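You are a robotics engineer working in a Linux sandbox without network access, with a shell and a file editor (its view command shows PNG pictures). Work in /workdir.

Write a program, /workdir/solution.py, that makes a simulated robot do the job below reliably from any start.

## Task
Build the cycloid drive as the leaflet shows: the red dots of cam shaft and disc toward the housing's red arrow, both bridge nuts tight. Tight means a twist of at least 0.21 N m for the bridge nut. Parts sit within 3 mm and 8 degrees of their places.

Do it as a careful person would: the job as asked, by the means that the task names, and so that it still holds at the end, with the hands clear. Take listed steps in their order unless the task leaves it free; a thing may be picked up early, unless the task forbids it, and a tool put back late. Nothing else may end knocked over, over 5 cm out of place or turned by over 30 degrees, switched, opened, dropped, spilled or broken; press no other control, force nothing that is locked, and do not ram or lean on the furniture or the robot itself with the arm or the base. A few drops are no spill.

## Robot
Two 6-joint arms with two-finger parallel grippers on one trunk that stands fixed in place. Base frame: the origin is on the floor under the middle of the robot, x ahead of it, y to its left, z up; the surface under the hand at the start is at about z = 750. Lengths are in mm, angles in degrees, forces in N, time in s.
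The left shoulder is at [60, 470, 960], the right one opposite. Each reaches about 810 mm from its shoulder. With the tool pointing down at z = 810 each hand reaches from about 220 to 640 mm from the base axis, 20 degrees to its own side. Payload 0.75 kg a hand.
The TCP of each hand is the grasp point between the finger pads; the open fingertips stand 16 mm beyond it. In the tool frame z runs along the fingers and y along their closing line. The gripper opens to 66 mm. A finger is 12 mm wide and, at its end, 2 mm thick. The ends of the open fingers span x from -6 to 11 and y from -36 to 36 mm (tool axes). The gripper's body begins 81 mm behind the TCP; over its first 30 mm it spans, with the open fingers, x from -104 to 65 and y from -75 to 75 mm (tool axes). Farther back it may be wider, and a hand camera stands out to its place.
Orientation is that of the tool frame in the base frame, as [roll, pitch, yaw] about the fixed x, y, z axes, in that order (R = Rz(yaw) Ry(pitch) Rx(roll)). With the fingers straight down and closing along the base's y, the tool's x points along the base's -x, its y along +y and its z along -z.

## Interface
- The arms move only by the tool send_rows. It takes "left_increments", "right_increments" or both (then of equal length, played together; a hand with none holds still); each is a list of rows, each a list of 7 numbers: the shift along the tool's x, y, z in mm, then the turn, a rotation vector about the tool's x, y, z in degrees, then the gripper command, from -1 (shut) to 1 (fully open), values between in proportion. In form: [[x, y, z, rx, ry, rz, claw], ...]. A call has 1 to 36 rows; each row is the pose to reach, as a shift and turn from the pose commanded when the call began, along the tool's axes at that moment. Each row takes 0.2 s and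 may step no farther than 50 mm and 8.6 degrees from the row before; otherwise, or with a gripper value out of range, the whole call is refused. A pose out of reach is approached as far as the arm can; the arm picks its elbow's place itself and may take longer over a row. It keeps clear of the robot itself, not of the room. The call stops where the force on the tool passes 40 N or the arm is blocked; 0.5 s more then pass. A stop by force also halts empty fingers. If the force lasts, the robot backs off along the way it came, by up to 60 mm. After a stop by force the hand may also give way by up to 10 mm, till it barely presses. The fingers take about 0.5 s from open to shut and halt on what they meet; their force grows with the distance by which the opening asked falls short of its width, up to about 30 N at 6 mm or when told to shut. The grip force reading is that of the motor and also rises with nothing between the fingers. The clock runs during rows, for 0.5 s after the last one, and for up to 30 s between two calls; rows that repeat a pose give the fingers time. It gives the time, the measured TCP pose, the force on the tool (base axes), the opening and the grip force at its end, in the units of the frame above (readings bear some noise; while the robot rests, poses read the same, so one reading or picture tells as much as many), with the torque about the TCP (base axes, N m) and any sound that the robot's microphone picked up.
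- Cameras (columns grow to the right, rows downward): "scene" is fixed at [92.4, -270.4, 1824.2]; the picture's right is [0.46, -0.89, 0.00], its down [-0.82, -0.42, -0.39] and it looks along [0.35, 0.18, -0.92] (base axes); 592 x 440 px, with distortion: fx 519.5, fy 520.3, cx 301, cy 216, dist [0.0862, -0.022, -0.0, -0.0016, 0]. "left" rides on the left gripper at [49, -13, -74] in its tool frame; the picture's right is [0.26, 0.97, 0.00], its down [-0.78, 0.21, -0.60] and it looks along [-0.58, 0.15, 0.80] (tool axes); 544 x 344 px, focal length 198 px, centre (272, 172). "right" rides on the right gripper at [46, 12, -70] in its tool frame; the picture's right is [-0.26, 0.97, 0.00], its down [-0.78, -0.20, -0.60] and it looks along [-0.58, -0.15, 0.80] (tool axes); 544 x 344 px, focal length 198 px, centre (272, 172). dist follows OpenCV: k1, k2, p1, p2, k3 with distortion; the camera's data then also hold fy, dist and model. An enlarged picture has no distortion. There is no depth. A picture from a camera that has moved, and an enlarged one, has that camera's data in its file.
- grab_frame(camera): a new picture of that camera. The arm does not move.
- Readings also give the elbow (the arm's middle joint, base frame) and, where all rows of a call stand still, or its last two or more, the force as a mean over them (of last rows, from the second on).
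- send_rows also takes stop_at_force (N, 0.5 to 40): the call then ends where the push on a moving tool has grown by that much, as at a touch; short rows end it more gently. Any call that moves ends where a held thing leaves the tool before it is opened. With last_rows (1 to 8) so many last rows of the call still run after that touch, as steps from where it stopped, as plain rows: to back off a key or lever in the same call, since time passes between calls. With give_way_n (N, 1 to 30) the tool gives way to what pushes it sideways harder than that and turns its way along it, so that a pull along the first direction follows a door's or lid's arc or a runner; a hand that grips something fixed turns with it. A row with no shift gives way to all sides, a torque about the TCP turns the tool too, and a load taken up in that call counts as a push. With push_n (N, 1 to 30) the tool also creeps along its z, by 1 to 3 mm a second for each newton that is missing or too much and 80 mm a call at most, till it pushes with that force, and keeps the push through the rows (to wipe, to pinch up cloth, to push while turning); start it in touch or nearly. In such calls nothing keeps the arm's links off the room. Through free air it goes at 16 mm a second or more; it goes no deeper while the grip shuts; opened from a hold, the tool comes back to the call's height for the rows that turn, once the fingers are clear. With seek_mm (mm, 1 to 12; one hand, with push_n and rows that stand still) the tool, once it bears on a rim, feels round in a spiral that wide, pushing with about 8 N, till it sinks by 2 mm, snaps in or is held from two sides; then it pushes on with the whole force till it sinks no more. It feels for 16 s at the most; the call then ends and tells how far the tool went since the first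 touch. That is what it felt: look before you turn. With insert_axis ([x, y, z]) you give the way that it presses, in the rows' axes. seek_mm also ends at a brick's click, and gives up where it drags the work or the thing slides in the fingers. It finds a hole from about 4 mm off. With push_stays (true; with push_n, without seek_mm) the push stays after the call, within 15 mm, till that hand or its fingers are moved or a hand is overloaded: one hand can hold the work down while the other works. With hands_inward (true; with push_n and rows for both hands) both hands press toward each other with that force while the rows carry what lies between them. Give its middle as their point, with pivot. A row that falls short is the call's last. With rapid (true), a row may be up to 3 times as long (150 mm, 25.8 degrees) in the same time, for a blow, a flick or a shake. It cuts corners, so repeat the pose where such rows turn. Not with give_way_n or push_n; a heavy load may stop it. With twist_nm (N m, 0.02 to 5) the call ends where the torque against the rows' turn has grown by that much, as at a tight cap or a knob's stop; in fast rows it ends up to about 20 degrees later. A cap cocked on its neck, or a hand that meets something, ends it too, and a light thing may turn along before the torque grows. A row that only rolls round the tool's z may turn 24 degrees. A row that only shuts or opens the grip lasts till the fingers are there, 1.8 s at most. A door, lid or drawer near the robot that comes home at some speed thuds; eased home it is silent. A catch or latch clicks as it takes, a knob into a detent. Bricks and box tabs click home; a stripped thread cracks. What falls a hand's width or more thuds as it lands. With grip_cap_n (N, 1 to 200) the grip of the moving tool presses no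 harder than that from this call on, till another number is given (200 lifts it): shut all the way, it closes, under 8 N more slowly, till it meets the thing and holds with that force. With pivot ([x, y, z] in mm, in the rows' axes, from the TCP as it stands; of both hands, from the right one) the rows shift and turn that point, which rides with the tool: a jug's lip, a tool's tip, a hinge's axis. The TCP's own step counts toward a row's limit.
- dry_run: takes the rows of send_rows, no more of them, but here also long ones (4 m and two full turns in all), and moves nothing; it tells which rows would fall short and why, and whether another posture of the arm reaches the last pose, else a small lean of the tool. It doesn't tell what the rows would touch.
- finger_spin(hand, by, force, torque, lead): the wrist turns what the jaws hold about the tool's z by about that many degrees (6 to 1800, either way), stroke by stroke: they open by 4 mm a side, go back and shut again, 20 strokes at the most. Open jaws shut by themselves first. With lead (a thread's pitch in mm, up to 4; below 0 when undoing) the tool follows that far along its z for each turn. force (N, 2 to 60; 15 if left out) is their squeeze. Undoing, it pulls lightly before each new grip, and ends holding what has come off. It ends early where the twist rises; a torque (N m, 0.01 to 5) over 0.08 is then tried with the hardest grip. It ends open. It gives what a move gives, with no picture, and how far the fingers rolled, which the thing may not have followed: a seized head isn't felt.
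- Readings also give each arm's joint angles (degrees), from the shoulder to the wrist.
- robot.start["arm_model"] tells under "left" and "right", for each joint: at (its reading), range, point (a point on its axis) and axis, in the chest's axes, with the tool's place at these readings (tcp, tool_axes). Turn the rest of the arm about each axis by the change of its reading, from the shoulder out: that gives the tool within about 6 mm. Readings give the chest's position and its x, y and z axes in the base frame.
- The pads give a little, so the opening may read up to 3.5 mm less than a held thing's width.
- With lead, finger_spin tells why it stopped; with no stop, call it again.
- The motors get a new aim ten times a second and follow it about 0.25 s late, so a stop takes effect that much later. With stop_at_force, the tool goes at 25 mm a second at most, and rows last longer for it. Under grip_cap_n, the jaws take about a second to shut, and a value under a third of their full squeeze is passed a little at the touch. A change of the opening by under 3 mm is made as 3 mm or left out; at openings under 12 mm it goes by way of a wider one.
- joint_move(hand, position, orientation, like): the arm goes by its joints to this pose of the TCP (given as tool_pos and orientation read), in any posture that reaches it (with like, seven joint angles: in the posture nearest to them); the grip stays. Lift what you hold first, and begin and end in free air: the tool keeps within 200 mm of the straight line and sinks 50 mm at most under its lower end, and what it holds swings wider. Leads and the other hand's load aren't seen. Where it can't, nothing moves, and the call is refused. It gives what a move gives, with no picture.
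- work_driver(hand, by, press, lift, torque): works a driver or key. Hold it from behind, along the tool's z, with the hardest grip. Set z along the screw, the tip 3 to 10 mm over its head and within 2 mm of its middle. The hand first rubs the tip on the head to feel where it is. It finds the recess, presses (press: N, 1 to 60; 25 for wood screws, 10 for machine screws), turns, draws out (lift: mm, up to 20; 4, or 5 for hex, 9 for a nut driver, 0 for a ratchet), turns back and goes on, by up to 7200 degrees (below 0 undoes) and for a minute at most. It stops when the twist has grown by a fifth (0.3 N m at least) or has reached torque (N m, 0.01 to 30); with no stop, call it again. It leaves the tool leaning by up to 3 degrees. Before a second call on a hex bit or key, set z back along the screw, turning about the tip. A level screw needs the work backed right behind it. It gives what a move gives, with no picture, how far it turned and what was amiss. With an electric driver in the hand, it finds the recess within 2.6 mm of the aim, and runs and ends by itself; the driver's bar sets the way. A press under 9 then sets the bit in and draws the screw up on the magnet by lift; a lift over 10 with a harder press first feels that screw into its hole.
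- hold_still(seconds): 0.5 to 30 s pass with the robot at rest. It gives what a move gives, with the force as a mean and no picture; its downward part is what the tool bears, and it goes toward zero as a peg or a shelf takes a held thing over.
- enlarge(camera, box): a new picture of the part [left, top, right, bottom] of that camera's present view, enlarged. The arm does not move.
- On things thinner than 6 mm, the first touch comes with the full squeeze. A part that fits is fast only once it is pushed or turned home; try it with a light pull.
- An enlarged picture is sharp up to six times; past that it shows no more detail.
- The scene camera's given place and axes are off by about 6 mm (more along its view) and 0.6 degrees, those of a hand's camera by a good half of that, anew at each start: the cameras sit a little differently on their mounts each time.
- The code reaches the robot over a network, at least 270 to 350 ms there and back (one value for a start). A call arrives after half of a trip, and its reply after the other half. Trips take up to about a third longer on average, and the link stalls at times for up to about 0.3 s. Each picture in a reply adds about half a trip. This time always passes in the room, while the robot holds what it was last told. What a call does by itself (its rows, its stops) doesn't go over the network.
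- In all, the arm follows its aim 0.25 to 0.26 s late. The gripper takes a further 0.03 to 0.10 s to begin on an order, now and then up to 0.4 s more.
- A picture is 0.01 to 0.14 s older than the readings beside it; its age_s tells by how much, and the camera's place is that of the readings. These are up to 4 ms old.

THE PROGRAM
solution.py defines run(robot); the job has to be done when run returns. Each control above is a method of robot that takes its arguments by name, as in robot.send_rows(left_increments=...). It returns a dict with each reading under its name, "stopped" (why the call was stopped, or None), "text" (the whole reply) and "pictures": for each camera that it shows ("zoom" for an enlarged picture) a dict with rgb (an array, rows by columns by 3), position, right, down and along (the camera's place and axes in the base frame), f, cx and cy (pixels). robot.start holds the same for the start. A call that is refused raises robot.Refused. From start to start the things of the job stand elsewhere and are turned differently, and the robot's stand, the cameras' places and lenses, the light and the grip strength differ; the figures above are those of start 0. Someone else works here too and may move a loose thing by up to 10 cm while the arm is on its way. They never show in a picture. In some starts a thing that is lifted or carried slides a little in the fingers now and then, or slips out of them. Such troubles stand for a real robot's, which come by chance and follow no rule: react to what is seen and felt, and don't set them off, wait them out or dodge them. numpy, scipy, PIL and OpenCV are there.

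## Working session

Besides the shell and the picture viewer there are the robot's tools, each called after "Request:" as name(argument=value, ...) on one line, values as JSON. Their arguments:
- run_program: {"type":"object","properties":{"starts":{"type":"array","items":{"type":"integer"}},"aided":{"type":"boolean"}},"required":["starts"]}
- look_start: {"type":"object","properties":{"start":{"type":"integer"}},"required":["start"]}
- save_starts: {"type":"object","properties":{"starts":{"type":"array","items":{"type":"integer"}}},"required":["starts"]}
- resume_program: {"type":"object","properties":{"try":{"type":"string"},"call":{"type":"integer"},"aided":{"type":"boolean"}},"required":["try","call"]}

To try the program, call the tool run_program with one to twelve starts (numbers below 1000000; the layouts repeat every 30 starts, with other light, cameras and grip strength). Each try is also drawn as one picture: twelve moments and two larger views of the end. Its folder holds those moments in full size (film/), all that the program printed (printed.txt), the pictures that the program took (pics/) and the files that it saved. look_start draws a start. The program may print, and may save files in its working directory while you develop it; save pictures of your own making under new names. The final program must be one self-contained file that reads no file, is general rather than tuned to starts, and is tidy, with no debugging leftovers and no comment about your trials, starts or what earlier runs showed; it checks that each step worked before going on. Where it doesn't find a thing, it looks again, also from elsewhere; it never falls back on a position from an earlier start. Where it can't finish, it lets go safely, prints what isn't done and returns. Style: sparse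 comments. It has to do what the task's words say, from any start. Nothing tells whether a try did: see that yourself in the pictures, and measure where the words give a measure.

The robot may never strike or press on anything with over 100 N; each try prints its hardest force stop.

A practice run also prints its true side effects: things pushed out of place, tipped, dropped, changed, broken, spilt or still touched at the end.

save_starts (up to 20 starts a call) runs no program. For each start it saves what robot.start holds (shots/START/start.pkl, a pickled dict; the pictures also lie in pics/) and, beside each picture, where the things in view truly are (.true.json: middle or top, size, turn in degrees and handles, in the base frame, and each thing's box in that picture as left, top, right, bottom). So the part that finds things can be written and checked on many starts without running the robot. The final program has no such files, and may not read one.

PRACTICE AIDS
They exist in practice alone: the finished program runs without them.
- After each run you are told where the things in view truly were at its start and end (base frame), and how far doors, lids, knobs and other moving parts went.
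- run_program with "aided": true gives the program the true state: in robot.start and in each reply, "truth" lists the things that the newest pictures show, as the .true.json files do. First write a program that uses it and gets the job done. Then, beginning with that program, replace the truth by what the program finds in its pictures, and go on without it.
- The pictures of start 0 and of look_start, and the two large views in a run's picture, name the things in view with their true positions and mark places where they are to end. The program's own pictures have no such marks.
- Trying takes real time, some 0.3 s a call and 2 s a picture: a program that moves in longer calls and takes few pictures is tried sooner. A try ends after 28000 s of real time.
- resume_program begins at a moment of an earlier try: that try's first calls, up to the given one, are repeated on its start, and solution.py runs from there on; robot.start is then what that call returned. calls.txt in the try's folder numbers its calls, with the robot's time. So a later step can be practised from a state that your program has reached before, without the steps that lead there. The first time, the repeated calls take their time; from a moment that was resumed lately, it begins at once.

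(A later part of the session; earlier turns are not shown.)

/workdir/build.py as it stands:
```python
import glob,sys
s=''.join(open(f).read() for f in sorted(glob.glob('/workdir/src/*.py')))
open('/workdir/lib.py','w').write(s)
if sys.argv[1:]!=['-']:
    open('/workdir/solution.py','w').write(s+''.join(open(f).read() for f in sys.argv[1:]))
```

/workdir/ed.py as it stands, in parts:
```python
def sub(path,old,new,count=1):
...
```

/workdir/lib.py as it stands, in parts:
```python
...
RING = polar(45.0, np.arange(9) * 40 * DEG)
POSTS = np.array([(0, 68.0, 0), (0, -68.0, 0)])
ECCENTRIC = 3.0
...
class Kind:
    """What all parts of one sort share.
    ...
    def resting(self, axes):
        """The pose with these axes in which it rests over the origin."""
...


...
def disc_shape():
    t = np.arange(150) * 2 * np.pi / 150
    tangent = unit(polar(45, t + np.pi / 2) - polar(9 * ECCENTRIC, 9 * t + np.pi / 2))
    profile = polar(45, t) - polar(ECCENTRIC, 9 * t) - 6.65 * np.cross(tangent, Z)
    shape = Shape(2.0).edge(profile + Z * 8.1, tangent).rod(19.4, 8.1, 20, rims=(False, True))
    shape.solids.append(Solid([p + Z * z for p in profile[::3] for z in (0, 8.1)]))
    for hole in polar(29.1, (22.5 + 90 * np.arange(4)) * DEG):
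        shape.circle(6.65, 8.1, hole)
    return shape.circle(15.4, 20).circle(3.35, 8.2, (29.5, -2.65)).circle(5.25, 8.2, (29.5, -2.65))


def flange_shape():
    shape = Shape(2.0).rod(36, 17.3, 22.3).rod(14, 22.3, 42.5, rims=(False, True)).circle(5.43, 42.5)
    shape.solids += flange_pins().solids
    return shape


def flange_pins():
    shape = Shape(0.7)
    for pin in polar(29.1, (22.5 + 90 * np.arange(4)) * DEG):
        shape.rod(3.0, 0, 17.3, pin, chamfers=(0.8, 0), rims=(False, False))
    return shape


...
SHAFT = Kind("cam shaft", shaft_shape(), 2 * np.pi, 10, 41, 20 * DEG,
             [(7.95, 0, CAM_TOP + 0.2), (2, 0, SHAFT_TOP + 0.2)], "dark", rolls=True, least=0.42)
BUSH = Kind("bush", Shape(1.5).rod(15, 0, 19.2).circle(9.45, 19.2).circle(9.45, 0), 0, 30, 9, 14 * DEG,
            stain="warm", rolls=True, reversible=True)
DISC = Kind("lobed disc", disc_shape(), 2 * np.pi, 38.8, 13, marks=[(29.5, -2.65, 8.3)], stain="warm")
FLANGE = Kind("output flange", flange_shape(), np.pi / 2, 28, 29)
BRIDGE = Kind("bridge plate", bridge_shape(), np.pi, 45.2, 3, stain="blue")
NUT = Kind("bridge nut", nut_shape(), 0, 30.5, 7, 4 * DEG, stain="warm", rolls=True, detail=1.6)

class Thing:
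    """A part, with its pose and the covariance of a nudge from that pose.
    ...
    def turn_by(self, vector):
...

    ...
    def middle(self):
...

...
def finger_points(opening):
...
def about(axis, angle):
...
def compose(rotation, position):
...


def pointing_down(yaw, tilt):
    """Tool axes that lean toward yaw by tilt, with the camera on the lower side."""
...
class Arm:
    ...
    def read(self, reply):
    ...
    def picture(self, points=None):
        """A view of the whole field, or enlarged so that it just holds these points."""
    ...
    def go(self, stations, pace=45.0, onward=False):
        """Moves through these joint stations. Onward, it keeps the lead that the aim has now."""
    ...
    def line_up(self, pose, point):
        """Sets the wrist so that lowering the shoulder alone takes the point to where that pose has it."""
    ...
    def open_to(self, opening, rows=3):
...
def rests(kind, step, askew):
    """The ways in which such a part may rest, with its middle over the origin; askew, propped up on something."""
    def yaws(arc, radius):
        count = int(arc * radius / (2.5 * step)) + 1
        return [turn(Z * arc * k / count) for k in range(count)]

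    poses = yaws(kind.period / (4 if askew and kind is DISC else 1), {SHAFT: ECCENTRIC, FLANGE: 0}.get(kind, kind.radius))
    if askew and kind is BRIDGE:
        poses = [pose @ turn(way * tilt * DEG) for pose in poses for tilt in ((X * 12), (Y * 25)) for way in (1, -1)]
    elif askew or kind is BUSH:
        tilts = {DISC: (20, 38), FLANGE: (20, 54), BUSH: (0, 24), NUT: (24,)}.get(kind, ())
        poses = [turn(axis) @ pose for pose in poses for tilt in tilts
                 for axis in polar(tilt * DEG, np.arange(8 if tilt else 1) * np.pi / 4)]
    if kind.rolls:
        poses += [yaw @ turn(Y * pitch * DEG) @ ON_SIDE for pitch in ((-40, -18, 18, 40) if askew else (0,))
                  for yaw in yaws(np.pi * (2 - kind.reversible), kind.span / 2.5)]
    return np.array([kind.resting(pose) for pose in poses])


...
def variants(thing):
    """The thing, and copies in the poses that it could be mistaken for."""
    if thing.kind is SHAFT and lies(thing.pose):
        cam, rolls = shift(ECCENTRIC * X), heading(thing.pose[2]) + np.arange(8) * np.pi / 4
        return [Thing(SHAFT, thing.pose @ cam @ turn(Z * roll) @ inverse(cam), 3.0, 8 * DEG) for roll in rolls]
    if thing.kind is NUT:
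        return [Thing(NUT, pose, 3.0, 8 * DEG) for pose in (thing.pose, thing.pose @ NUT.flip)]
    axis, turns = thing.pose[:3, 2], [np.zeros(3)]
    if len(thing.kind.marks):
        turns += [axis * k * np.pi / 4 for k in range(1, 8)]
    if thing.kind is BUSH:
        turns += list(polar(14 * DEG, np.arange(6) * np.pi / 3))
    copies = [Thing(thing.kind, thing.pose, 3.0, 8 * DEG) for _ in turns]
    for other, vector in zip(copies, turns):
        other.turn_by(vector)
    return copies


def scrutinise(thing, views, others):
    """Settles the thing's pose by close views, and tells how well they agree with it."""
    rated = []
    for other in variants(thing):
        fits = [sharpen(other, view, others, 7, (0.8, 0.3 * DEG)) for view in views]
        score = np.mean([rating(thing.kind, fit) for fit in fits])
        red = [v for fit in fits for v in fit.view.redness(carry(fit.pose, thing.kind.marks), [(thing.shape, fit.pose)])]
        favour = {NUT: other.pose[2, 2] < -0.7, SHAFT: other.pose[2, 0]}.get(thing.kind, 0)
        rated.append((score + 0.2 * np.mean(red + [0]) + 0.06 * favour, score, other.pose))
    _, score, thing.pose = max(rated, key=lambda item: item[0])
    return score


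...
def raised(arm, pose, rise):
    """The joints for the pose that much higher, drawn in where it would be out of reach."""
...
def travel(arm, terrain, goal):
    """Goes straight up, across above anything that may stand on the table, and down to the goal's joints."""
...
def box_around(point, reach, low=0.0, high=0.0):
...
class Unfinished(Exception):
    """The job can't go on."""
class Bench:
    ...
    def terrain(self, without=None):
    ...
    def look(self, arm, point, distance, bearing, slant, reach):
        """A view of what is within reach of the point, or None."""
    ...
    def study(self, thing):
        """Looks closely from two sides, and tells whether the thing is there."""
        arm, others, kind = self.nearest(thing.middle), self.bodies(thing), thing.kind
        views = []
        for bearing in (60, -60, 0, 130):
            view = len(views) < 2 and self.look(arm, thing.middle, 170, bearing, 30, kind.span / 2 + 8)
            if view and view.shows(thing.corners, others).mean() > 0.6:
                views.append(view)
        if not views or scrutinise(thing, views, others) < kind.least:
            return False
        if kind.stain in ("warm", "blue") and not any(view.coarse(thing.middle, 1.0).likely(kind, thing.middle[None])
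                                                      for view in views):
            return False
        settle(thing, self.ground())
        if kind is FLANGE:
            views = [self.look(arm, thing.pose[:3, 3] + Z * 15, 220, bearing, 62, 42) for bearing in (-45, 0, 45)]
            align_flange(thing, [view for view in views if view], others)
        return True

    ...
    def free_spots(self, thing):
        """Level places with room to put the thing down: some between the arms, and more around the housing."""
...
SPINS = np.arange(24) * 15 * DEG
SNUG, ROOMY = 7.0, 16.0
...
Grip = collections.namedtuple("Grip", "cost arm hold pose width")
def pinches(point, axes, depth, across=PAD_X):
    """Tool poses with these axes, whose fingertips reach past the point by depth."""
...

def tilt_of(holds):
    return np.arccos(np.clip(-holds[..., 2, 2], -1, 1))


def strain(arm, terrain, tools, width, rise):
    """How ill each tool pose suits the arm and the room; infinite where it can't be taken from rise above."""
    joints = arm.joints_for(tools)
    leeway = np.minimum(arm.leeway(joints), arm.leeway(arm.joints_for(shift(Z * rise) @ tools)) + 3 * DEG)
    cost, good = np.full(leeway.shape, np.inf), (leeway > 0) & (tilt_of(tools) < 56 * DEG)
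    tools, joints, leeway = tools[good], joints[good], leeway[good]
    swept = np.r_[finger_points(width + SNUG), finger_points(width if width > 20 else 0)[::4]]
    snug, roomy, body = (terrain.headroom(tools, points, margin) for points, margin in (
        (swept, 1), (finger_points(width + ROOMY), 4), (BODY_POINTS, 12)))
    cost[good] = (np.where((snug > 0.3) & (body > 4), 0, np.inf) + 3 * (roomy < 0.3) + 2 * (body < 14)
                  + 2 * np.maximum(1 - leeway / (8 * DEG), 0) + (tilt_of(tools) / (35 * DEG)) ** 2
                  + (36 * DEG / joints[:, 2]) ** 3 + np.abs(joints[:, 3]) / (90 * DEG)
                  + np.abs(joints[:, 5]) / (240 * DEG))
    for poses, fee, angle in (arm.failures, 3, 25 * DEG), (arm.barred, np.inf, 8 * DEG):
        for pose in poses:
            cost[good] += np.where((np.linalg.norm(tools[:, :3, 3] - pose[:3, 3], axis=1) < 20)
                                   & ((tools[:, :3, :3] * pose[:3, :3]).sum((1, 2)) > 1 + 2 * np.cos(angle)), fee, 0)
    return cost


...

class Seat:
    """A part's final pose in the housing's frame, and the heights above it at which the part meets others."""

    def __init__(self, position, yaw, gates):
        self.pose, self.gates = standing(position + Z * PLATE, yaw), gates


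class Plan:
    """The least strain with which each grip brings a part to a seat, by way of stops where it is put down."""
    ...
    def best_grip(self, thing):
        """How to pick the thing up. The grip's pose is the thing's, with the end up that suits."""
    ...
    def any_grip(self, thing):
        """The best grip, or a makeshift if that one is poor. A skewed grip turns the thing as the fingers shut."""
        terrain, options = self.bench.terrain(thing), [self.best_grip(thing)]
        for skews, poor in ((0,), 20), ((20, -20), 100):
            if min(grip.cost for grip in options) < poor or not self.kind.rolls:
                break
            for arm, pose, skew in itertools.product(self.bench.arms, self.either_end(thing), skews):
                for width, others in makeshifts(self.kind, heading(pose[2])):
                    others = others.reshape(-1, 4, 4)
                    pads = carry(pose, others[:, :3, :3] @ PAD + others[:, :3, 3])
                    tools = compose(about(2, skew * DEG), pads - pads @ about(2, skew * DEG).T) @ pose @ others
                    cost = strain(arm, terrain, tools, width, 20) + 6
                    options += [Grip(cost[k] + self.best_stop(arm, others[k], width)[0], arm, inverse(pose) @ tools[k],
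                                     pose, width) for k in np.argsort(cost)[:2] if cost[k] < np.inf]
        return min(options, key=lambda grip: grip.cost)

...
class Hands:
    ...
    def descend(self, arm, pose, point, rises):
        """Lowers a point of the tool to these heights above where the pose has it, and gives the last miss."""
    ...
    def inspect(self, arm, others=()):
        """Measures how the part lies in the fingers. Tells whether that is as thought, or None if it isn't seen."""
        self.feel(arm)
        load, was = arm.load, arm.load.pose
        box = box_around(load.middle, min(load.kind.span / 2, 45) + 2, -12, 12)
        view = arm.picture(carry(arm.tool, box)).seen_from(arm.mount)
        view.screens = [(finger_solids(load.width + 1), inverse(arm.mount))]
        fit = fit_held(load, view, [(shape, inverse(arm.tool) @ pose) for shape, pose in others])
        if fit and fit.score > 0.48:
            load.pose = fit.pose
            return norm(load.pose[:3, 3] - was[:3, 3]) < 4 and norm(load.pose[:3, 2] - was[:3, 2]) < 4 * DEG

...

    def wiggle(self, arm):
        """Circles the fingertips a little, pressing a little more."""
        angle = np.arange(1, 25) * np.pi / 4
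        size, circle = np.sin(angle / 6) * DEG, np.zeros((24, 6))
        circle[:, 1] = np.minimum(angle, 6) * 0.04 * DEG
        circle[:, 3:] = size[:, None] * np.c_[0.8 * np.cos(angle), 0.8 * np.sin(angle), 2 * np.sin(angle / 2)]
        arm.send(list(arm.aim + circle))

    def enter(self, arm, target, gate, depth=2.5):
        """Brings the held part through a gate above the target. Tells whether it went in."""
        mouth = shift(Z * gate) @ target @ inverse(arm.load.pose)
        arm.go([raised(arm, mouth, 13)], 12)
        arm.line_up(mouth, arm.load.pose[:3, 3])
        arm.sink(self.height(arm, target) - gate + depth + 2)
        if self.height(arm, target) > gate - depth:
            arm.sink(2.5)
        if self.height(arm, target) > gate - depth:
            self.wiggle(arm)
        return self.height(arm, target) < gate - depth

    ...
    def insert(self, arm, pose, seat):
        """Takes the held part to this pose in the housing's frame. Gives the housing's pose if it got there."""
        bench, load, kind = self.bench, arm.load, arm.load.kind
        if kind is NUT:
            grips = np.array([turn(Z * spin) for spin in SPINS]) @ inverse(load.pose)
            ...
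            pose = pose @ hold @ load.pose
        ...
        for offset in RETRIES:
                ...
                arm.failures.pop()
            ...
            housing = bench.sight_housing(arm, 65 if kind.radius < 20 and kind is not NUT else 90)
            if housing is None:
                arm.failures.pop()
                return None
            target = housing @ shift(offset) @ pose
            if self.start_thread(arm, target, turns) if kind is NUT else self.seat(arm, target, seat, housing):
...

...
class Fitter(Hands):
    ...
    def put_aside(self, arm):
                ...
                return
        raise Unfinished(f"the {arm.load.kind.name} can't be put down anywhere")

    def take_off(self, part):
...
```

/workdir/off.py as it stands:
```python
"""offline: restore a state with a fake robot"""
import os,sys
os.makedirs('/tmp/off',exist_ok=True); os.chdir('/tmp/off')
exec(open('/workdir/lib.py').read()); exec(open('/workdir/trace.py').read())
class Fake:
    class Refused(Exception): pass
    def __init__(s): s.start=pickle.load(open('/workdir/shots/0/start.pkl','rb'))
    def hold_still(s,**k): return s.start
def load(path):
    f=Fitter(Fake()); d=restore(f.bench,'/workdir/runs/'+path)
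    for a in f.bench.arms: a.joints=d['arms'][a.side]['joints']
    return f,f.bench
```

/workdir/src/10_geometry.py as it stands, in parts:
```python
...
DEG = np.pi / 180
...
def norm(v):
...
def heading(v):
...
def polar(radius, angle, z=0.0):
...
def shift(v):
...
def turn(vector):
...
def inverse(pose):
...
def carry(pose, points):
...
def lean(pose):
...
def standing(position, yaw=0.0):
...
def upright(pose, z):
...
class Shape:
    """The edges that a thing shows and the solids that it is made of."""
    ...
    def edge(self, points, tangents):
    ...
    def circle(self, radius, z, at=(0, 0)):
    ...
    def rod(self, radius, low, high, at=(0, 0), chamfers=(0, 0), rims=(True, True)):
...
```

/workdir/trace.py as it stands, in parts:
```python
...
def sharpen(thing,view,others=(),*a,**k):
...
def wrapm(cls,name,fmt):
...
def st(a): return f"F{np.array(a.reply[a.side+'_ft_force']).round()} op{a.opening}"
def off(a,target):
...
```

```bash
cd /workdir; python3 - <<'E'
import cv2,glob,numpy as np
R='runs/042_start61/'
ims=[cv2.imread(glob.glob(R+k+'*')[0]) for k in ('k008','k012','k014','k015')]
print(ims[0].shape,[glob.glob(R+k+'*')[0] for k in ('k008','k012')])
cv2.imwrite('v/m.png',np.concatenate([cv2.resize(i[80:290,170:360],None,fx=2,fy=2,interpolation=cv2.INTER_CUBIC) for i in ims],1))
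E
grep -n "held ring" -A1 runs/042_start61/trace.txt | grep -v "^--" | cut -c1-120 | sed -n 1,8p;  awk '$1>=625 && $1<=720' runs/042_start61/trace.txt | grep "held\|inspect\|level\|grip\|seat" | cut -c1-130
```

```text
(344, 544, 3) ['runs/042_start61/k008_sight_housing.jpg', 'runs/042_start61/k012_held.jpg']
21:   357 #175   held ring pin k7 sc 0.77 sh 0.61 d [-1.04  0.17  0.89  0.51 -0.09  0.01]
22-   357 #175   inspect True [ 2.44  0.3  16.37] [ 0.01  0.01 -1.  ]
34:   374 #186   held ring pin k9 sc 0.67 sh 0.44 d [ 0.04 -0.27 -0.24  0.5  -0.28 -0.04]
35-   374 #186   inspect True [ 2.55  0.16 16.14] [ 0.01  0.02 -1.  ]
49:   397 #198   held ring pin k12 sc 0.76 sh 0.62 d [-1.33  0.17  0.84  0.7   0.31 -0.02]
50-   397 #198   inspect True [ 2.89  0.35 17.74] [-0.    0.01 -1.  ]
58:   408 #205   held ring pin k14 sc 0.55 sh 0.27 d [ 1.27  0.62  3.52  0.64 10.34 -0.43]
59-   408 #205   inspect False [ 1.47  1.15 21.51] [-0.18  0.02 -0.98]
   633 #326   held ring pin k51 sc 0.36 sh 0.44 d [-4.38  0.08 -7.26 -1.46  6.83  1.14]
   633 #326   inspect None [ 1.88  0.23 15.46] [-0.1   0.   -0.99]
   633 #326   level True 0.2
   633 #326   seat True [ 0.8  -0.9  -0.65  0.22  0.05]
   638 #329   any_grip 0.4 left width 12 at [-0.  0. 16.] hand tilt 0
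   645 #332   see grip ring pin k53 sc 0.63 sh 1.00 d [-0.1   0.87  1.6   0.26 -0.04 -0.01]
   652 #336   grip left ring pin [419. 318. 771.] lean 0 tilt 0 [ 0.43 -0.15  0.44 -0.03 -0.61 -0.06] F[-5.  2.  2.] op10.5
   652 #336   best_stop left 0.4 seat [278. -27. 768.] 0
   652 #336   best_stop left 0.4 seat [278. -27. 768.] 0
   657 #338   held ring pin k54 sc 0.75 sh 0.56 d [-1.04  0.02  0.03  0.32 -0.34  0.01]
   657 #338   inspect True [ 1.76  0.1  14.92] [ 0.02  0.01 -1.  ]
   671 #347   held ring pin k56 sc 0.50 sh 0.26 d [ 0.87  0.4   3.98  0.78 10.26 -0.46]
   671 #347   inspect False [-0.04  0.71 19.1 ] [-0.16  0.02 -0.99]
   671 #347   level False 10.5
   671 #347   seat False [ 0.48  1.17 -4.08 10.37  0.31]
   675 #349   held ring pin k57 sc 0.55 sh 0.44 d [-2.46  0.52  1.41 -0.23 -4.1   0.06]
   675 #349   inspect False [-1.44  1.17 20.37] [-0.09  0.02 -1.  ]
   675 #349   best_stop left 0.3 seat [278. -26. 768.] 0
   679 #351   held ring pin k58 sc 0.52 sh 0.44 d [ 0.03  0.04  0.04 -0.04  0.13  0.02]
   679 #351   inspect True [-1.44  1.2  20.41] [-0.09  0.01 -1.  ]
   696 #360   held ring pin k60 sc 0.53 sh 0.20 d [ 0.15  0.43  0.75  0.09  4.54 -0.07]
   696 #360   inspect False [-2.47  1.66 21.32] [-0.17  0.02 -0.98]
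   696 #360   level True 4.4
   696 #360   seat True [ 2.7  -2.76 -6.33  4.35 -0.64]
   701 #363   any_grip 1.0 left width 12 at [ 0.  0. 16.] hand tilt 0
   707 #366   see grip ring pin k62 sc 0.58 sh 1.00 d [ 1.35 -0.54  0.92  0.29 -2.36 -0.  ]
   714 #370   grip left ring pin [371. 206. 771.] lean 0 tilt 0 [-0.63  0.32  0.05 -0.25 -0.4   0.01] F[-1.  0.  5.] op10.5
   714 #370   best_stop left 1.0 seat [364.  -8. 768.] 0
   714 #370   best_stop left 1.0 seat [364.  -8. 768.] 0
   719 #372   held ring pin k63 sc 0.77 sh 0.61 d [-0.19  0.    0.82  1.01  1.52 -0.07]
   719 #372   inspect True [ 3.26  0.27 16.08] [-0.02  0.02 -1.  ]
```

View /workdir/v/m.png

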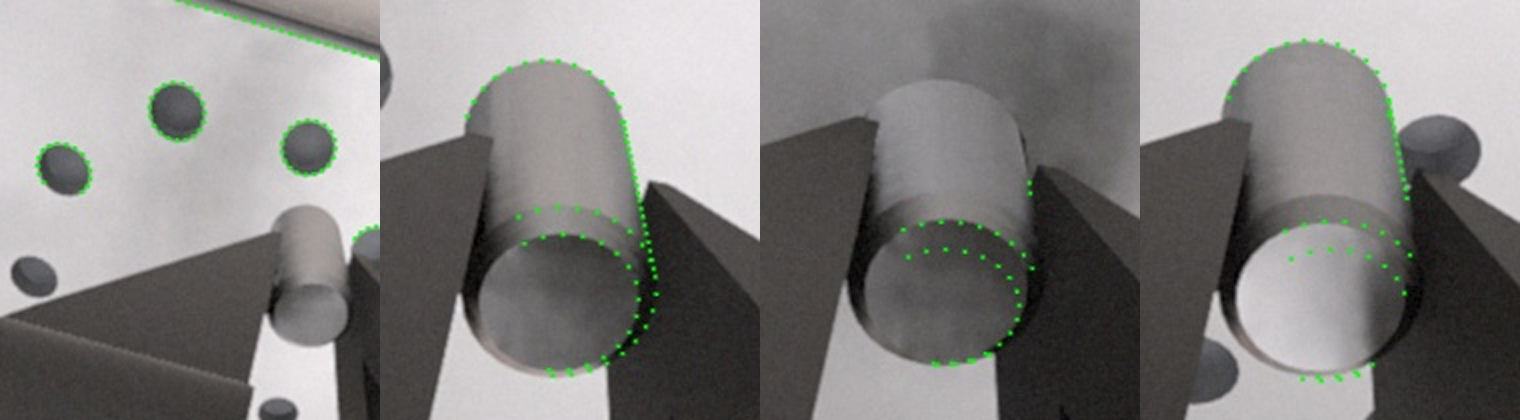

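```bash
cd /workdir; cat ed.py; cat > /tmp/p1.py <<'E'
exec(open('/workdir/ed.py').read())
# parts
sub(K,"""    for hole in polar(29.1, (22.5 + 90 * np.arange(4)) * DEG):
        shape.circle(6.65, 8.1, hole)
    return shape.circle(15.4, 20).circle""","""    for hole in DRIVE_PINS:
        shape.circle(6.65, 8.1, hole).circle(6.65, 0, hole)
    shape.edge(profile, tangent).circle(15.4, 0)
    return shape.circle(15.4, 20).circle""")
sub(K,"    for pin in polar(29.1, (22.5 + 90 * np.arange(4)) * DEG):","    for pin in DRIVE_PINS:")
sub(K,"POSTS = np.array","DRIVE_PINS = polar(29.1, (22.5 + 90 * np.arange(4)) * DEG)\nPOSTS = np.array")
sub(K,""".circle(5.43, 42.5)
    shape.solids += flange_pins().solids
    return shape
""","""
    shape.solids += flange_pins().solids
    return shape.circle(5.43, 42.5).circle(5.43, 17.3)
""")
sub(K,"""NUT = Kind(""","""SHAFT_END = Kind("shaft end", Shape(0.6).circle(5.43, 0).rod(5, 0, 2.7, chamfers=(0, 1.2), rims=(False, True)))
NUT = Kind(""")
# finding
sub(F,"tilts = {DISC: (20, 38), FLANGE: (20, 54), BUSH","tilts = {DISC: (20, 38, 160, 180), FLANGE: (20, 54, 137, 180), BUSH")
sub(F,"np.arange(8 if tilt else 1)","np.arange(8 if tilt % 180 else 1)")
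sub(F,"""        other.turn_by(vector)
    return copies
""","""        other.turn_by(vector)
    if thing.kind in (DISC, FLANGE):
        over = shift(Z * (8.1 if thing.kind is DISC else 39.6)) @ turn(X * np.pi)
        copies += [Thing(thing.kind, other.pose @ over, 3.0, 8 * DEG) for other in copies]
    return copies
""")
sub(F,"favour = {NUT: other.pose[2, 2] < -0.7, SHAFT: other.pose[2, 0]}.get(thing.kind, 0)",
      "up = other.pose[2]\n        favour = {NUT: up[2] < -0.7, SHAFT: up[0], FLANGE: 2 * (up[2] > 0)}.get(thing.kind, 0)")
sub(B,"self.look(arm, thing.pose[:3, 3] + Z * 15, 220","self.look(arm, carry(thing.pose, Z * 15), 220")
# planning
sub(P,"""def tilt_of(holds):""",'''def back_holds(kind):
    """The width and the slanting holds for a part on its back: by two pins, or between the bore and a lobe."""
    tilts = np.array([[-45], [55]]) * DEG
    if kind is FLANGE:
        yaws, width, spots = np.arange(4) * 90 + 22.5, 47.2, [(-17.5, 0, 33.5)]
    else:
        yaws, width, spots = np.arange(8) * 45 + 22.5, 29.0, [(8.5, side * 26.8, 16.5) for side in (1, -1)]
    axes = pointing_down(np.where(tilts < 0, np.pi, 0), tilts)
    grips = np.concatenate([pinches(np.array(spot), axes, np.zeros((2, 1))) for spot in spots])
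    return width, (kind.flip @ compose(about(2, yaws * DEG), np.zeros(3)) @ grips).reshape(-1, 4, 4)


def tilt_of(holds):''')
sub(P,"def strain(arm, terrain, tools, width, rise):","def strain(arm, terrain, tools, width, rise, steepest=56 * DEG):")
sub(P,"(tilt_of(tools) < 56 * DEG)","(tilt_of(tools) < steepest)")
sub(P,"""class Seat:""",'''def best_tumble(terrain, arm, spots):
    """The pose in which to let go of a part that can't be set down squarely, so that it falls little or upright."""
    kind, tilts = arm.load.kind, np.arange(-68, 69, 4) * DEG
    axes = compose(pointing_down(SPINS[::2], tilts[:, None]).reshape(-1, 3, 3) @ arm.load.pose[:3, :3], np.zeros(3))
    poses = np.array([shift(spot) for spot in spots])[:, None] @ np.array([kind.resting(pose) for pose in axes])
    leans = np.arccos(np.clip(poses[..., 2, 2], -1, 1))
    cost = strain(arm, terrain, shift(2 * Z) @ poses @ inverse(arm.load.pose), arm.load.width, 20, 69 * DEG)
    cost += (np.abs(leans - np.pi / 2) if kind.rolls else np.maximum(leans, 66 * DEG)) / (2 * DEG)
    if cost.min() == np.inf:
        raise Unfinished(f"the {kind.name} can't be put down anywhere")
    return poses[np.unravel_index(cost.argmin(), cost.shape)]


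class Seat:''')
sub(P,"""        terrain, options = self.bench.terrain(thing), [self.best_grip(thing)]
""","""        terrain, options = self.bench.terrain(thing), [self.best_grip(thing)]
        if self.kind in (DISC, FLANGE) and thing.pose[2, 2] < 0:
            width, grips = back_holds(self.kind)
            for arm in self.bench.arms:
                cost = strain(arm, terrain, thing.pose @ grips, width, 20)
                options.append(Grip(cost.min(), arm, grips[cost.argmin()], thing.pose, width))
""")
# job
sub(J,"if fit and fit.score > 0.48:","if fit and fit.score > (0.6 if others else 0.48):")
sub(J,"""            if housing is None:
                arm.failures.pop()
                return None
            target""","""            if housing is None:
                return None
            target""")
sub(J,"""        arm.line_up(mouth, arm.load.pose[:3, 3])
""","""        arm.line_up(mouth, arm.load.pose[:3, 3])
        if arm.load.kind is BRIDGE:
            self.centre_bridge(arm, mouth @ arm.load.pose)
""")
sub(J,"""    def enter(self""",'''    def centre_bridge(self, arm, pose):
        """Lines the bridge up with the end of the shaft, which shows through its middle hole."""
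        for _ in range(3):
            end, aim = Thing(SHAFT_END, pose, np.array([2, 2, 0.05]), 0.1 * DEG), arm.aim
            view = arm.picture(box_around(end.middle, 12))
            view.screens = []
            if sharpen(end, view, reach=3).score > 0.5:
                arm.line_up(end.pose @ inverse(arm.load.pose), arm.load.pose[:3, 3])
            if arm.aim is aim:
                return

    def enter(self''')
sub(J,"""    def wiggle(self""",'''    def tumble(self, arm):
        """Lowers the held part onto an edge, and draws the fingers out from under it."""
        bench, load = self.bench, arm.load
        thing = Thing(load.kind, arm.tool @ load.pose)
        pose = best_tumble(bench.terrain(), arm, bench.free_spots(thing))
        arm.failures.append(pose @ inverse(load.pose))
        travel(arm, bench.terrain(), raised(arm, arm.failures[-1], 25))
        self.descend(arm, arm.failures[-1], load.pose[:3, 3], (12, 4, 0, -1))
        self.lost[load.kind], arm.load = Thing(load.kind, pose), None
        arm.open_to(load.width + ROOMY)
        arm.go([raised(arm, arm.tool @ shift(-Z * back), 2) for back in (20, 45, 70)], 4)

    def wiggle(self''')
sub(J,"""        raise Unfinished(f"the {arm.load.kind.name} can't be put down anywhere")
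""","""        self.tumble(arm)
""")
E
python3 /tmp/p1.py; python3 build.py -; sed -n 1,58p src/10_geometry.py | grep -n "def \|import"; cat >> trace.py <<'E'
wrapm(Hands,'tumble',lambda r,s,a:([(t.middle.round(),round(lean(t.pose)/DEG)) for t in s.lost.values()],'hand tilt',round(float(tilt_of(a.tool))/DEG),st(a)))
E
cat > g12.py <<'E'
exec(open('/workdir/off.py').read())
for kind in (DISC,FLANGE):
    w,G=back_holds(kind); print(kind.name,w,G.shape)
    for g in G[[0,len(G)//2-1,-1]]:
        P=carry(g,finger_points(w)); print(' tilt',tilt_of(g)/DEG,'tip',carry(g,[[3.3,w/2,16],[3.3,-w/2,16]]).round(1).tolist(),'r',np.linalg.norm(carry(g,[[3.3,w/2,12],[3.3,-w/2,12]])[:,:2],axis=1),'ang',[round(heading(p)/DEG) for p in carry(g,[[3.3,w/2,12 if kind is FLANGE else 4],[3.3,-w/2,12 if kind is FLANGE else 4]])],'maxz',P[:,2].max().round(1))
f,b=load('042_start85/state_f515.pkl')
t=[t for t in b.loose if t.kind is DISC][0]; t.pose=standing([413,-162,750],0.3)@DISC.flip
seats=[Seat(ECCENTRIC*X,0,(19.2,))]
g=Plan(b,t,seats,True).any_grip(t); print(g.cost,g.arm.side,tilt_of(g.pose@g.hold)/DEG)
for side in (0,1):
  for k in (0,-1):
    a=b.arms[side]; w,G=back_holds(DISC); a.load=Thing(DISC,inverse(G[k if k else 0])); a.load.width=w
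    if k: a.load.pose=inverse(G[8])
    b2=[x for x in b.loose if x is not t]; b.loose=b2; t0=time.time()
    p=best_tumble(b.terrain(),a,b.free_spots(t)); print(a.side,p[:3,3],lean(p)/DEG,tilt_of(p@inverse(a.load.pose))/DEG,time.time()-t0)
E
python3 g12.py
```

```text
def sub(path,old,new,count=1):
    s=open(path).read(); assert s.count(old)>=1,(path,old); assert count==0 or s.count(old)==count,(path,old,s.count(old)); open(path,'w').write(s.replace(old,new))
def between(path,start,end,new):
    s=open(path).read(); i=s.index(start); j=s.index(end,i+1) if end else len(s); open(path,'w').write(s[:i]+new+s[j:])
G,K,V,A,S,F,R,B,P,J,N=('/workdir/src/'+n+'.py' for n in '10_geometry 20_parts 30_view 40_arm 45_survey 48_find 50_room 60_bench 70_plan 80_job 90_run'.split())
6:import collections
7:import contextlib
8:import copy
9:import functools
10:import itertools
12:import cv2
13:import numpy as np
14:from scipy.optimize import least_squares
15:from scipy.spatial import ConvexHull
16:from scipy.spatial.transform import Rotation
24:def unit(v):
28:def norm(v):
32:def wrap(angle, period=2 * np.pi):
36:def heading(v):
40:def polar(radius, angle, z=0.0):
44:def shift(v):
50:def turn(vector):
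56:def turn_of(pose):
lobed disc 29.0 (32, 4, 4)
 tilt 135.00000000000003 tip [[3.1, -14.6, 3.5], [-8.0, -41.4, 3.5]] r [13.54 41.69] ang [-112, -112] maxz 7.0
 tilt 125.00000000000001 tip [[23.7, -34.9, 3.5], [12.6, -8.1, 3.5]] r [41.63 13.36] ang [-69, -74] maxz 7.6
 tilt 125.00000000000001 tip [[3.1, 14.6, 3.5], [-8.0, 41.4, 3.5]] r [13.36 41.63] ang [119, 114] maxz 7.6
output flange 47.2 (8, 4, 4)
 tilt 135.00000000000003 tip [[-7.1, 28.5, 9.0], [-25.2, -15.1, 9.0]] r [31.15 31.15] ang [108, -153] maxz 12.5
 tilt 135.0 tip [[-28.5, -7.1, 9.0], [15.1, -25.2, 9.0]] r [31.15 31.15] ang [-162, -63] maxz 12.5
 tilt 125.00000000000001 tip [[15.1, -25.2, 9.0], [-28.5, -7.1, 9.0]] r [31.44 31.44] ang [-64, -161] maxz 13.1
4.818800322006778 right 44.999999999999964
left [444.6  277.97 796.04] 67.0 68.00000000000001 0.26827526092529297
left [411.72 215.22 797.52] 72.99999999999999 52.000000000000036 0.2676863670349121
right [ 320.   -230.54  797.08] 71.00000000000001 64.0 0.27312421798706055
right [ 374.78 -281.72  797.52] 72.99999999999999 52.000000000000036 0.2653172016143799
```

```bash
cd /workdir && ls && wc -l src/* && cat build.py && cat t13.py && cat trace.py
```

```text
__pycache__
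an1.py
an2.py
an3.py
an4.py
build.py
c1.py
c2.py
c3.py
cal.pkl
cal8.pkl
cal9.pkl
d9.py
dev.py
e1.py
e2.py
e2a.txt
e2b.txt
e3.py
e4.py
e5.py
e6.py
e7.py
ed.py
es.py
f.sh
f1.py
f2.pkl
f2.py
f3.py
f4.py
g1.py
g10.py
g11.py
g12.py
g2.py
g3.py
g4.py
g5.py
g6.py
g7.py
g8.py
g9.py
inhand.pkl
kin.py
lib.py
m1.py
m2.py
m3.py
m4.py
mats30.pkl
metro.py
mo.py
montage.py
off.py
pics
runs
sh1.py
shots
solution.py
src
src_bak1
src_bak2
src_bak3
src_bak4
src_bak5
st1.py
st2.py
start0
t1.py
t10.py
t11.py
t12.py
t13.py
t2.py
t3.py
t4.py
t5.py
t6.py
t7.py
t8.py
t9.py
top.py
top.txt
tr.sh
trace.py
v
v1.py
v2.py
v3.py
why.py
   200 src/10_geometry.py
   208 src/20_parts.py
   207 src/30_view.py
   291 src/40_arm.py
    89 src/45_survey.py
   266 src/48_find.py
   124 src/50_room.py
   261 src/60_bench.py
   199 src/70_plan.py
   527 src/80_job.py
    20 src/90_run.py
  2392 total
import glob,sys
s=''.join(open(f).read() for f in sorted(glob.glob('/workdir/src/*.py')))
open('/workdir/lib.py','w').write(s)
if sys.argv[1:]!=['-']:
    open('/workdir/solution.py','w').write(s+''.join(open(f).read() for f in sys.argv[1:]))

def start_thread(*a): raise Unfinished('nut upright at the seat')
Hands.start_thread=start_thread
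def run(robot):
    f=Fitter(Rec2(robot)); b=f.bench; restore(b,'/workdir/runs/040_start25/state_f463.pkl')
    say([(t.kind.name,t.middle.round(),round(lean(t.pose)/DEG)) for t in b.loose if t.kind is NUT])
    for t in list(b.loose):
        if t.kind is NUT and t.middle[0]>400: b.loose.remove(t); b.blocked.append(t.body)
    KIT[NUT]=1
    try:
        if not any(t.kind is NUT for t in b.loose): f.lost[NUT]=Thing(NUT,shift([365,122,750]))
        f.fit_nuts()
    except Unfinished as e: print(e); f.withdraw()
    except Exception: say(traceback.format_exc()); print('CRASH',traceback.format_exc()[-300:])

# ======== development harness ========
import sys, os, pickle, time, traceback
sys.path.insert(0,'/workdir')
np.set_printoptions(precision=2,suppress=True,linewidth=220)
LOG=open('trace.txt','w'); NOW=[0.0,0]; NK=[0]; TRUTH=[None]; KEEP=[False]
U=np.r_[1,1,1,DEG,DEG,DEG]
def say(*a): print(f'{NOW[0]:6.0f} #{NOW[1]}',*a,file=LOG,flush=True)
class Rec2:
    def __init__(s,robot):
        s._r=robot; s.start=robot.start; s.Refused=robot.Refused
        if 'left' not in s.start.get('pictures',{}) or 'right' not in s.start['pictures']: s.start=pickle.load(open('/workdir/shots/0/start.pkl','rb'))
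    def __getattr__(s,name):
        def f(**kw):
            NOW[1]+=1
            r=getattr(s._r,name)(**kw); NOW[0]=r.get('time_s',NOW[0])
            tr={t['name']:t for t in r.get('truth',[]) or []}
            if 'drive housing' in tr: TRUTH[0]={n.split()[-1]:round(float(wrap((tr[n]['yaw']-tr['drive housing']['yaw'])*DEG)/DEG)) for n in('cam shaft','lobed disc','output flange') if n in tr}
            if r.get('stopped'): say('STOPPED',name,r['stopped'])
            for l in r.get('text','').split('\n'):
                if 'sound' in l.lower() or 'crack' in l or 'thud' in l or 'out of reach' in l: say('SOUND',l[:150])
            return r
        return f
def keep(view,items,name):
    im=np.clip(255*(view.rgb/230.)**.7,0,255).astype(np.uint8)
    for sh,T,oth in items:
        P,_,_=view.contour(sh,T,oth)
        for u in view.project(P): cv2.circle(im,tuple(int(round(a*16)) for a in u),8,(0,255,0),-1,cv2.LINE_AA,4)
    cv2.imwrite(f'k{NK[0]:03d}_{name}.jpg',im[...,::-1]); NK[0]+=1
_sharpen=sharpen
def sharpen(thing,view,others=(),*a,**k):
    was=thing.pose; f=_sharpen(thing,view,others,*a,**k); who=sys._getframe(1).f_code.co_name
    if who=='<genexpr>': who='locate'
    if who not in('search_parts','scrutinise','survey','<listcomp>') and (who!='locate' or f.score>.45 or thing.kind is not SHAFT):
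        say(f'  see {who} {thing.kind.name} k{NK[0]} sc {f.score:.2f} sh {f.share:.2f} d',gap(was,thing.pose)/U); keep(view,[(thing.shape,f.pose,others)],who)
    return f
_scr=scrutinise
def scrutinise(thing,views,others):
    was=thing.pose; s=_scr(thing,views,others); say(f'  study {thing.kind.name} k{NK[0]} n{len(views)} sc {s:.2f}',thing.middle,'lean',round(lean(thing.pose)/DEG,1),'d',gap(was,thing.pose)/U)
    for v in views: keep(v,[(thing.shape,_sharpen(Thing(thing.kind,thing.pose,1.5,.2*DEG),v,others).pose,others)],'study')
    return s
_af=align_flange
def align_flange(fl,views,others):
    t=_af(fl,views,others); say('  flange yaw',round(yaw_of(fl.pose)/DEG,1),f'k{NK[0]}',np.round(t[::6]),t.max().round())
    for v in views:
        p=_sharpen(Thing(FLANGE,fl.pose,2,.2*DEG),v,others).pose; keep(v,[(flange_pins(),p,[(Shape().rod(36,17.3,22.3),p)])],'flange')
def wrapm(cls,name,fmt):
    f=getattr(cls,name)
    def g(*a,**k):
        try: r=f(*a,**k)
        except Exception as e: say(' ',name,'raised',repr(e)); raise
        say(' ',name,*fmt(r,*a,**k)); return r
    setattr(cls,name,g)
def st(a): return f"F{np.array(a.reply[a.side+'_ft_force']).round()} op{a.opening}"
def off(a,target):
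    p=inverse(target)@a.tool@a.load.pose; return np.r_[(a.tool@a.load.pose)[:3,3]-target[:3,3],lean(p)/DEG,yaw_of(p)/DEG]
wrapm(Hands,'descend',lambda r,s,a,*x,**k:(r,st(a)))
wrapm(Hands,'enter',lambda r,s,a,t,g,d=0:(r,g,off(a,t)))
wrapm(Hands,'wiggle',lambda r,s,a:(st(a),))
wrapm(Hands,'press',lambda r,s,a,t:(r,off(a,t),st(a)))
wrapm(Hands,'mesh',lambda r,s,a,t:(r,off(a,t),st(a)))
wrapm(Hands,'start_thread',lambda r,s,a,t,u:(r,len(u),off(a,t),st(a)))
wrapm(Hands,'stroke',lambda r,s,a,q,tw:(r,len(q),np.array(tw[-4:]),'z',round(a.tool[2,3]-TABLE-PLATE-NUT_LEVEL-TIP,1),st(a)))
_fo=Arm.follow
def follow(a,aims):
    _fo(a,aims)
    if a.twist>0.17 and a.opening<31: say('  twist',len(aims),round(a.twist,2),round((a.aim-a.joints)[5]/DEG,1),st(a))
Arm.follow=follow
wrapm(Hands,'grip_again',lambda r,s,a,t:(r,a.tool[:3,3]-t[0,:3,3],st(a)))
wrapm(Hands,'screw_down',lambda r,s,n:(r,))
wrapm(Hands,'insert',lambda r,s,a,p,seat:(r is not None,st(a)))
wrapm(Hands,'grip',lambda r,s,a,t,h,p=None:(a.side,t.kind.name,t.middle.round(),'lean',round(lean(t.pose)/DEG),'tilt',round(float(tilt_of(h))/DEG),None if r is None else gap(a.tool,r@h)/U,st(a)))
wrapm(Hands,'inspect',lambda r,s,a,o=():(r,carry(a.load.pose,Z*a.load.kind.level),a.load.pose[:3,2]))
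wrapm(Hands,'set_down',lambda r,s,a,p,blind=0:(p[:3,3],round(lean(p)/DEG),blind))
wrapm(Hands,'locate',lambda r,s,p,h=None:(None if r is None else (r[:3,3]-p.pose[:3,3],round(lean(r)/DEG,1)),p.kind.name,'yaw',round(yaw_of(p.pose)/DEG,1),TRUTH[0] if p.kind is not PIN else ''))
wrapm(Hands,'twist',lambda r,s,p,an:(round(an/DEG),))
wrapm(Fitter,'install',lambda r,s,k,seats:('DONE',k.name,f'cpu {time.process_time():.0f}'))
wrapm(Fitter,'confirm',lambda r,s,*a:(r[0],))
wrapm(Hands,'level',lambda r,s,a,o,l:(r,round(lean(a.tool@a.load.pose)/DEG,1)))
wrapm(Fitter,'take_off',lambda r,s,p:())
wrapm(Bench,'follow_housing',lambda r,s,a:(s.housing.pose[:3,3],yaw_of(s.housing.pose)/DEG))
wrapm(Bench,'search_near',lambda r,s,k,p:(k.name,p))
_bs=Plan.best_stop
def best_stop(s,a,*x):
    r=_bs(s,a,*x)
    if a.load: say('  best_stop',a.side,round(float(r[0]),1),'seat' if r[2] else 'spot',r[1][:3,3].round(),round(lean(r[1])/DEG))
    return r
Plan.best_stop=best_stop
wrapm(Plan,'any_grip',lambda r,s,t:(round(float(r.cost),1),r.arm.side,'width',r.width,'at',carry(r.hold,PAD).round(),'hand tilt',round(float(tilt_of(r.pose@r.hold))/DEG)))
_mr=Arm.may_reach
def may_reach(a,p):
    r=_mr(a,p)
    if not r: say('  BARRED',p[:3,3])
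    return r
Arm.may_reach=may_reach
wrapm(Arm,'line_up',lambda r,a,p,pt:(carry(a.tool,pt)-carry(p,pt),'bend',round(a.joints[2]/DEG)))
wrapm(Hands,'seat',lambda r,s,a,t,*x:(r,off(a,t)))
_fh=fit_held
def fit_held(load,view,others=()):
    f=_fh(load,view,others)
    if f: say(f'  held {load.kind.name} k{NK[0]} sc {f.score:.2f} sh {f.share:.2f} d',gap(load.pose,f.pose)/U); keep(view,[(load.shape,f.pose,others)],'held')
    return f
wrapm(Bench,'sweep',lambda r,*a:(len(r),'views'))
wrapm(Bench,'search',lambda r,s,k:(k.name,))
wrapm(Bench,'calibrate_arm',lambda r,s,a:(a.side,r,len(s.sightings),a.errors[:6]/DEG))
wrapm(Bench,'collect',lambda r,s,k,*a,**kw:(f'cpu {time.process_time():.0f}',[x.name for x in k],[(*t.middle.round().astype(int).tolist(),round(lean(t.pose)/DEG),round(float(getattr(t,'score',0)),2)) for x in k for t in s.loose if t.kind is x]))
_jog=Arm.jog
def jog(a,step,pace=4.0):
    was=a.joints; _jog(a,step,pace)
    if a.load: say('      jog',sys._getframe(1).f_code.co_name,step/DEG,'got',(a.joints-was)/DEG,(a.tool@a.load.pose)[:3,3])
Arm.jog=jog
_pl=Arm.play
def play(a,rows):
    was=a.joints; r=_pl(a,rows); rep=np.array(a.reply[a.side+'_joint angles'])
    if sys._getframe(1).f_code.co_name=='send' and (np.abs(a.aim-a.joints).max()>5*DEG or abs(rep[5]-a.joints[4]/DEG)>1):
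        say('ASTRAY',a.side,len(rows),'from',(was/DEG).round(),'aim',(a.aim/DEG).round(),'is',(a.joints/DEG).round(),'rep',rep,[l[:200] for l in a.reply['text'].split('\n') if not l.startswith(('left_','right_','chest','time'))])
    return r
Arm.play=play
KINDS={k.name:k for k in (HOUSING,MAT,STAND,PIN,SHAFT,BUSH,DISC,FLANGE,BRIDGE,NUT)}
def dump(f,name):
    b=f.bench; P=lambda L:[(t.kind.name,t.pose) for t in L]
    pickle.dump(dict(call=NOW[1],housing=b.housing.pose,mats=P(b.mats),loose=P(b.loose),fitted=P(b.fitted),extent=b.extent,busy=b.busy.side,rails=[p for _,p in b.blocked],
        arms={a.side:dict(errors=a.errors,aim=a.aim,ways=a.ways,claw=a.claw,given_mount=a.given_mount,joints=a.joints,load=a.load and (a.load.kind.name,a.load.pose),wide=(a.wide.focal,a.wide.centre)) for a in b.arms}),open(f'state_{name}.pkl','wb'))
    say('STATE',name)
def restore(b,path):
    d=pickle.load(open(path,'rb')); NOW[1]=d['call']; T=lambda L:[Thing(KINDS[n],p) for n,p in L]
    b.housing=Thing(HOUSING,d['housing']); b.mats=T(d['mats']); b.loose=T(d['loose']); b.fitted=T(d['fitted']); b.extent=d['extent']; b.blocked=[(Shape().slab(32,60,-RAILS,0),p) for p in d['rails']]
    for a in b.arms:
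        e=dict(d['arms'][a.side]); w=e.pop('wide'); a.wide=View(Image(np.zeros((344,544,3),np.uint8)),*w,np.eye(4)); a.__dict__.update(e); a.load=a.load and Thing(KINDS[a.load[0]],a.load[1])
        if a.side==d['busy']: b.busy=a
    for a in b.arms: a.read(a.robot.hold_still(seconds=0.5))
    return d
def truth(r,*names):
    return [(t['name'][-6:],t['centre'],t['yaw'],t['tilt'],{k:v for k,v in t.items() if k not in('name','centre','yaw','tilt','size','foot_top_z','box')}) for t in r.get('truth',[]) if any(n in t['name'] for n in names)]

def staged(name):
    f=getattr(Fitter,name)
    def g(s): f(s); dump(s,name[4:])
    setattr(Fitter,name,g)
for n in ('pins','shaft','bush','disc','flange','bridge','nuts'): staged('fit_'+n)
_ft=Fitter.fetch
def fetch(s,kind,seats): dump(s,f'f{NOW[1]}'); return _ft(s,kind,seats)
Fitter.fetch=fetch
_run=run
def run(robot):
    try:
        R=Rec2(robot); _run(R); verdict(R)
    except Exception: say(traceback.format_exc()); print('CRASH',traceback.format_exc()[-300:])
def verdict(R):
    if 'truth' not in R.start: return
    r=R.grab_frame(camera='scene'); pickle.dump(r.get('truth'),open('end_truth.pkl','wb')); say('END',TRUTH[0])
def resume(robot,path,*names):
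    f=Fitter(Rec2(robot)); restore(f.bench,path)
    try:
        for n in names: getattr(f,'fit_'+n)()
        f.withdraw()
    except Exception: say(traceback.format_exc()); print('FAILED',traceback.format_exc()[-300:])
wrapm(Hands,'tumble',lambda r,s,a:([(t.middle.round(),round(lean(t.pose)/DEG)) for t in s.lost.values()],'hand tilt',round(float(tilt_of(a.tool))/DEG),st(a)))
```

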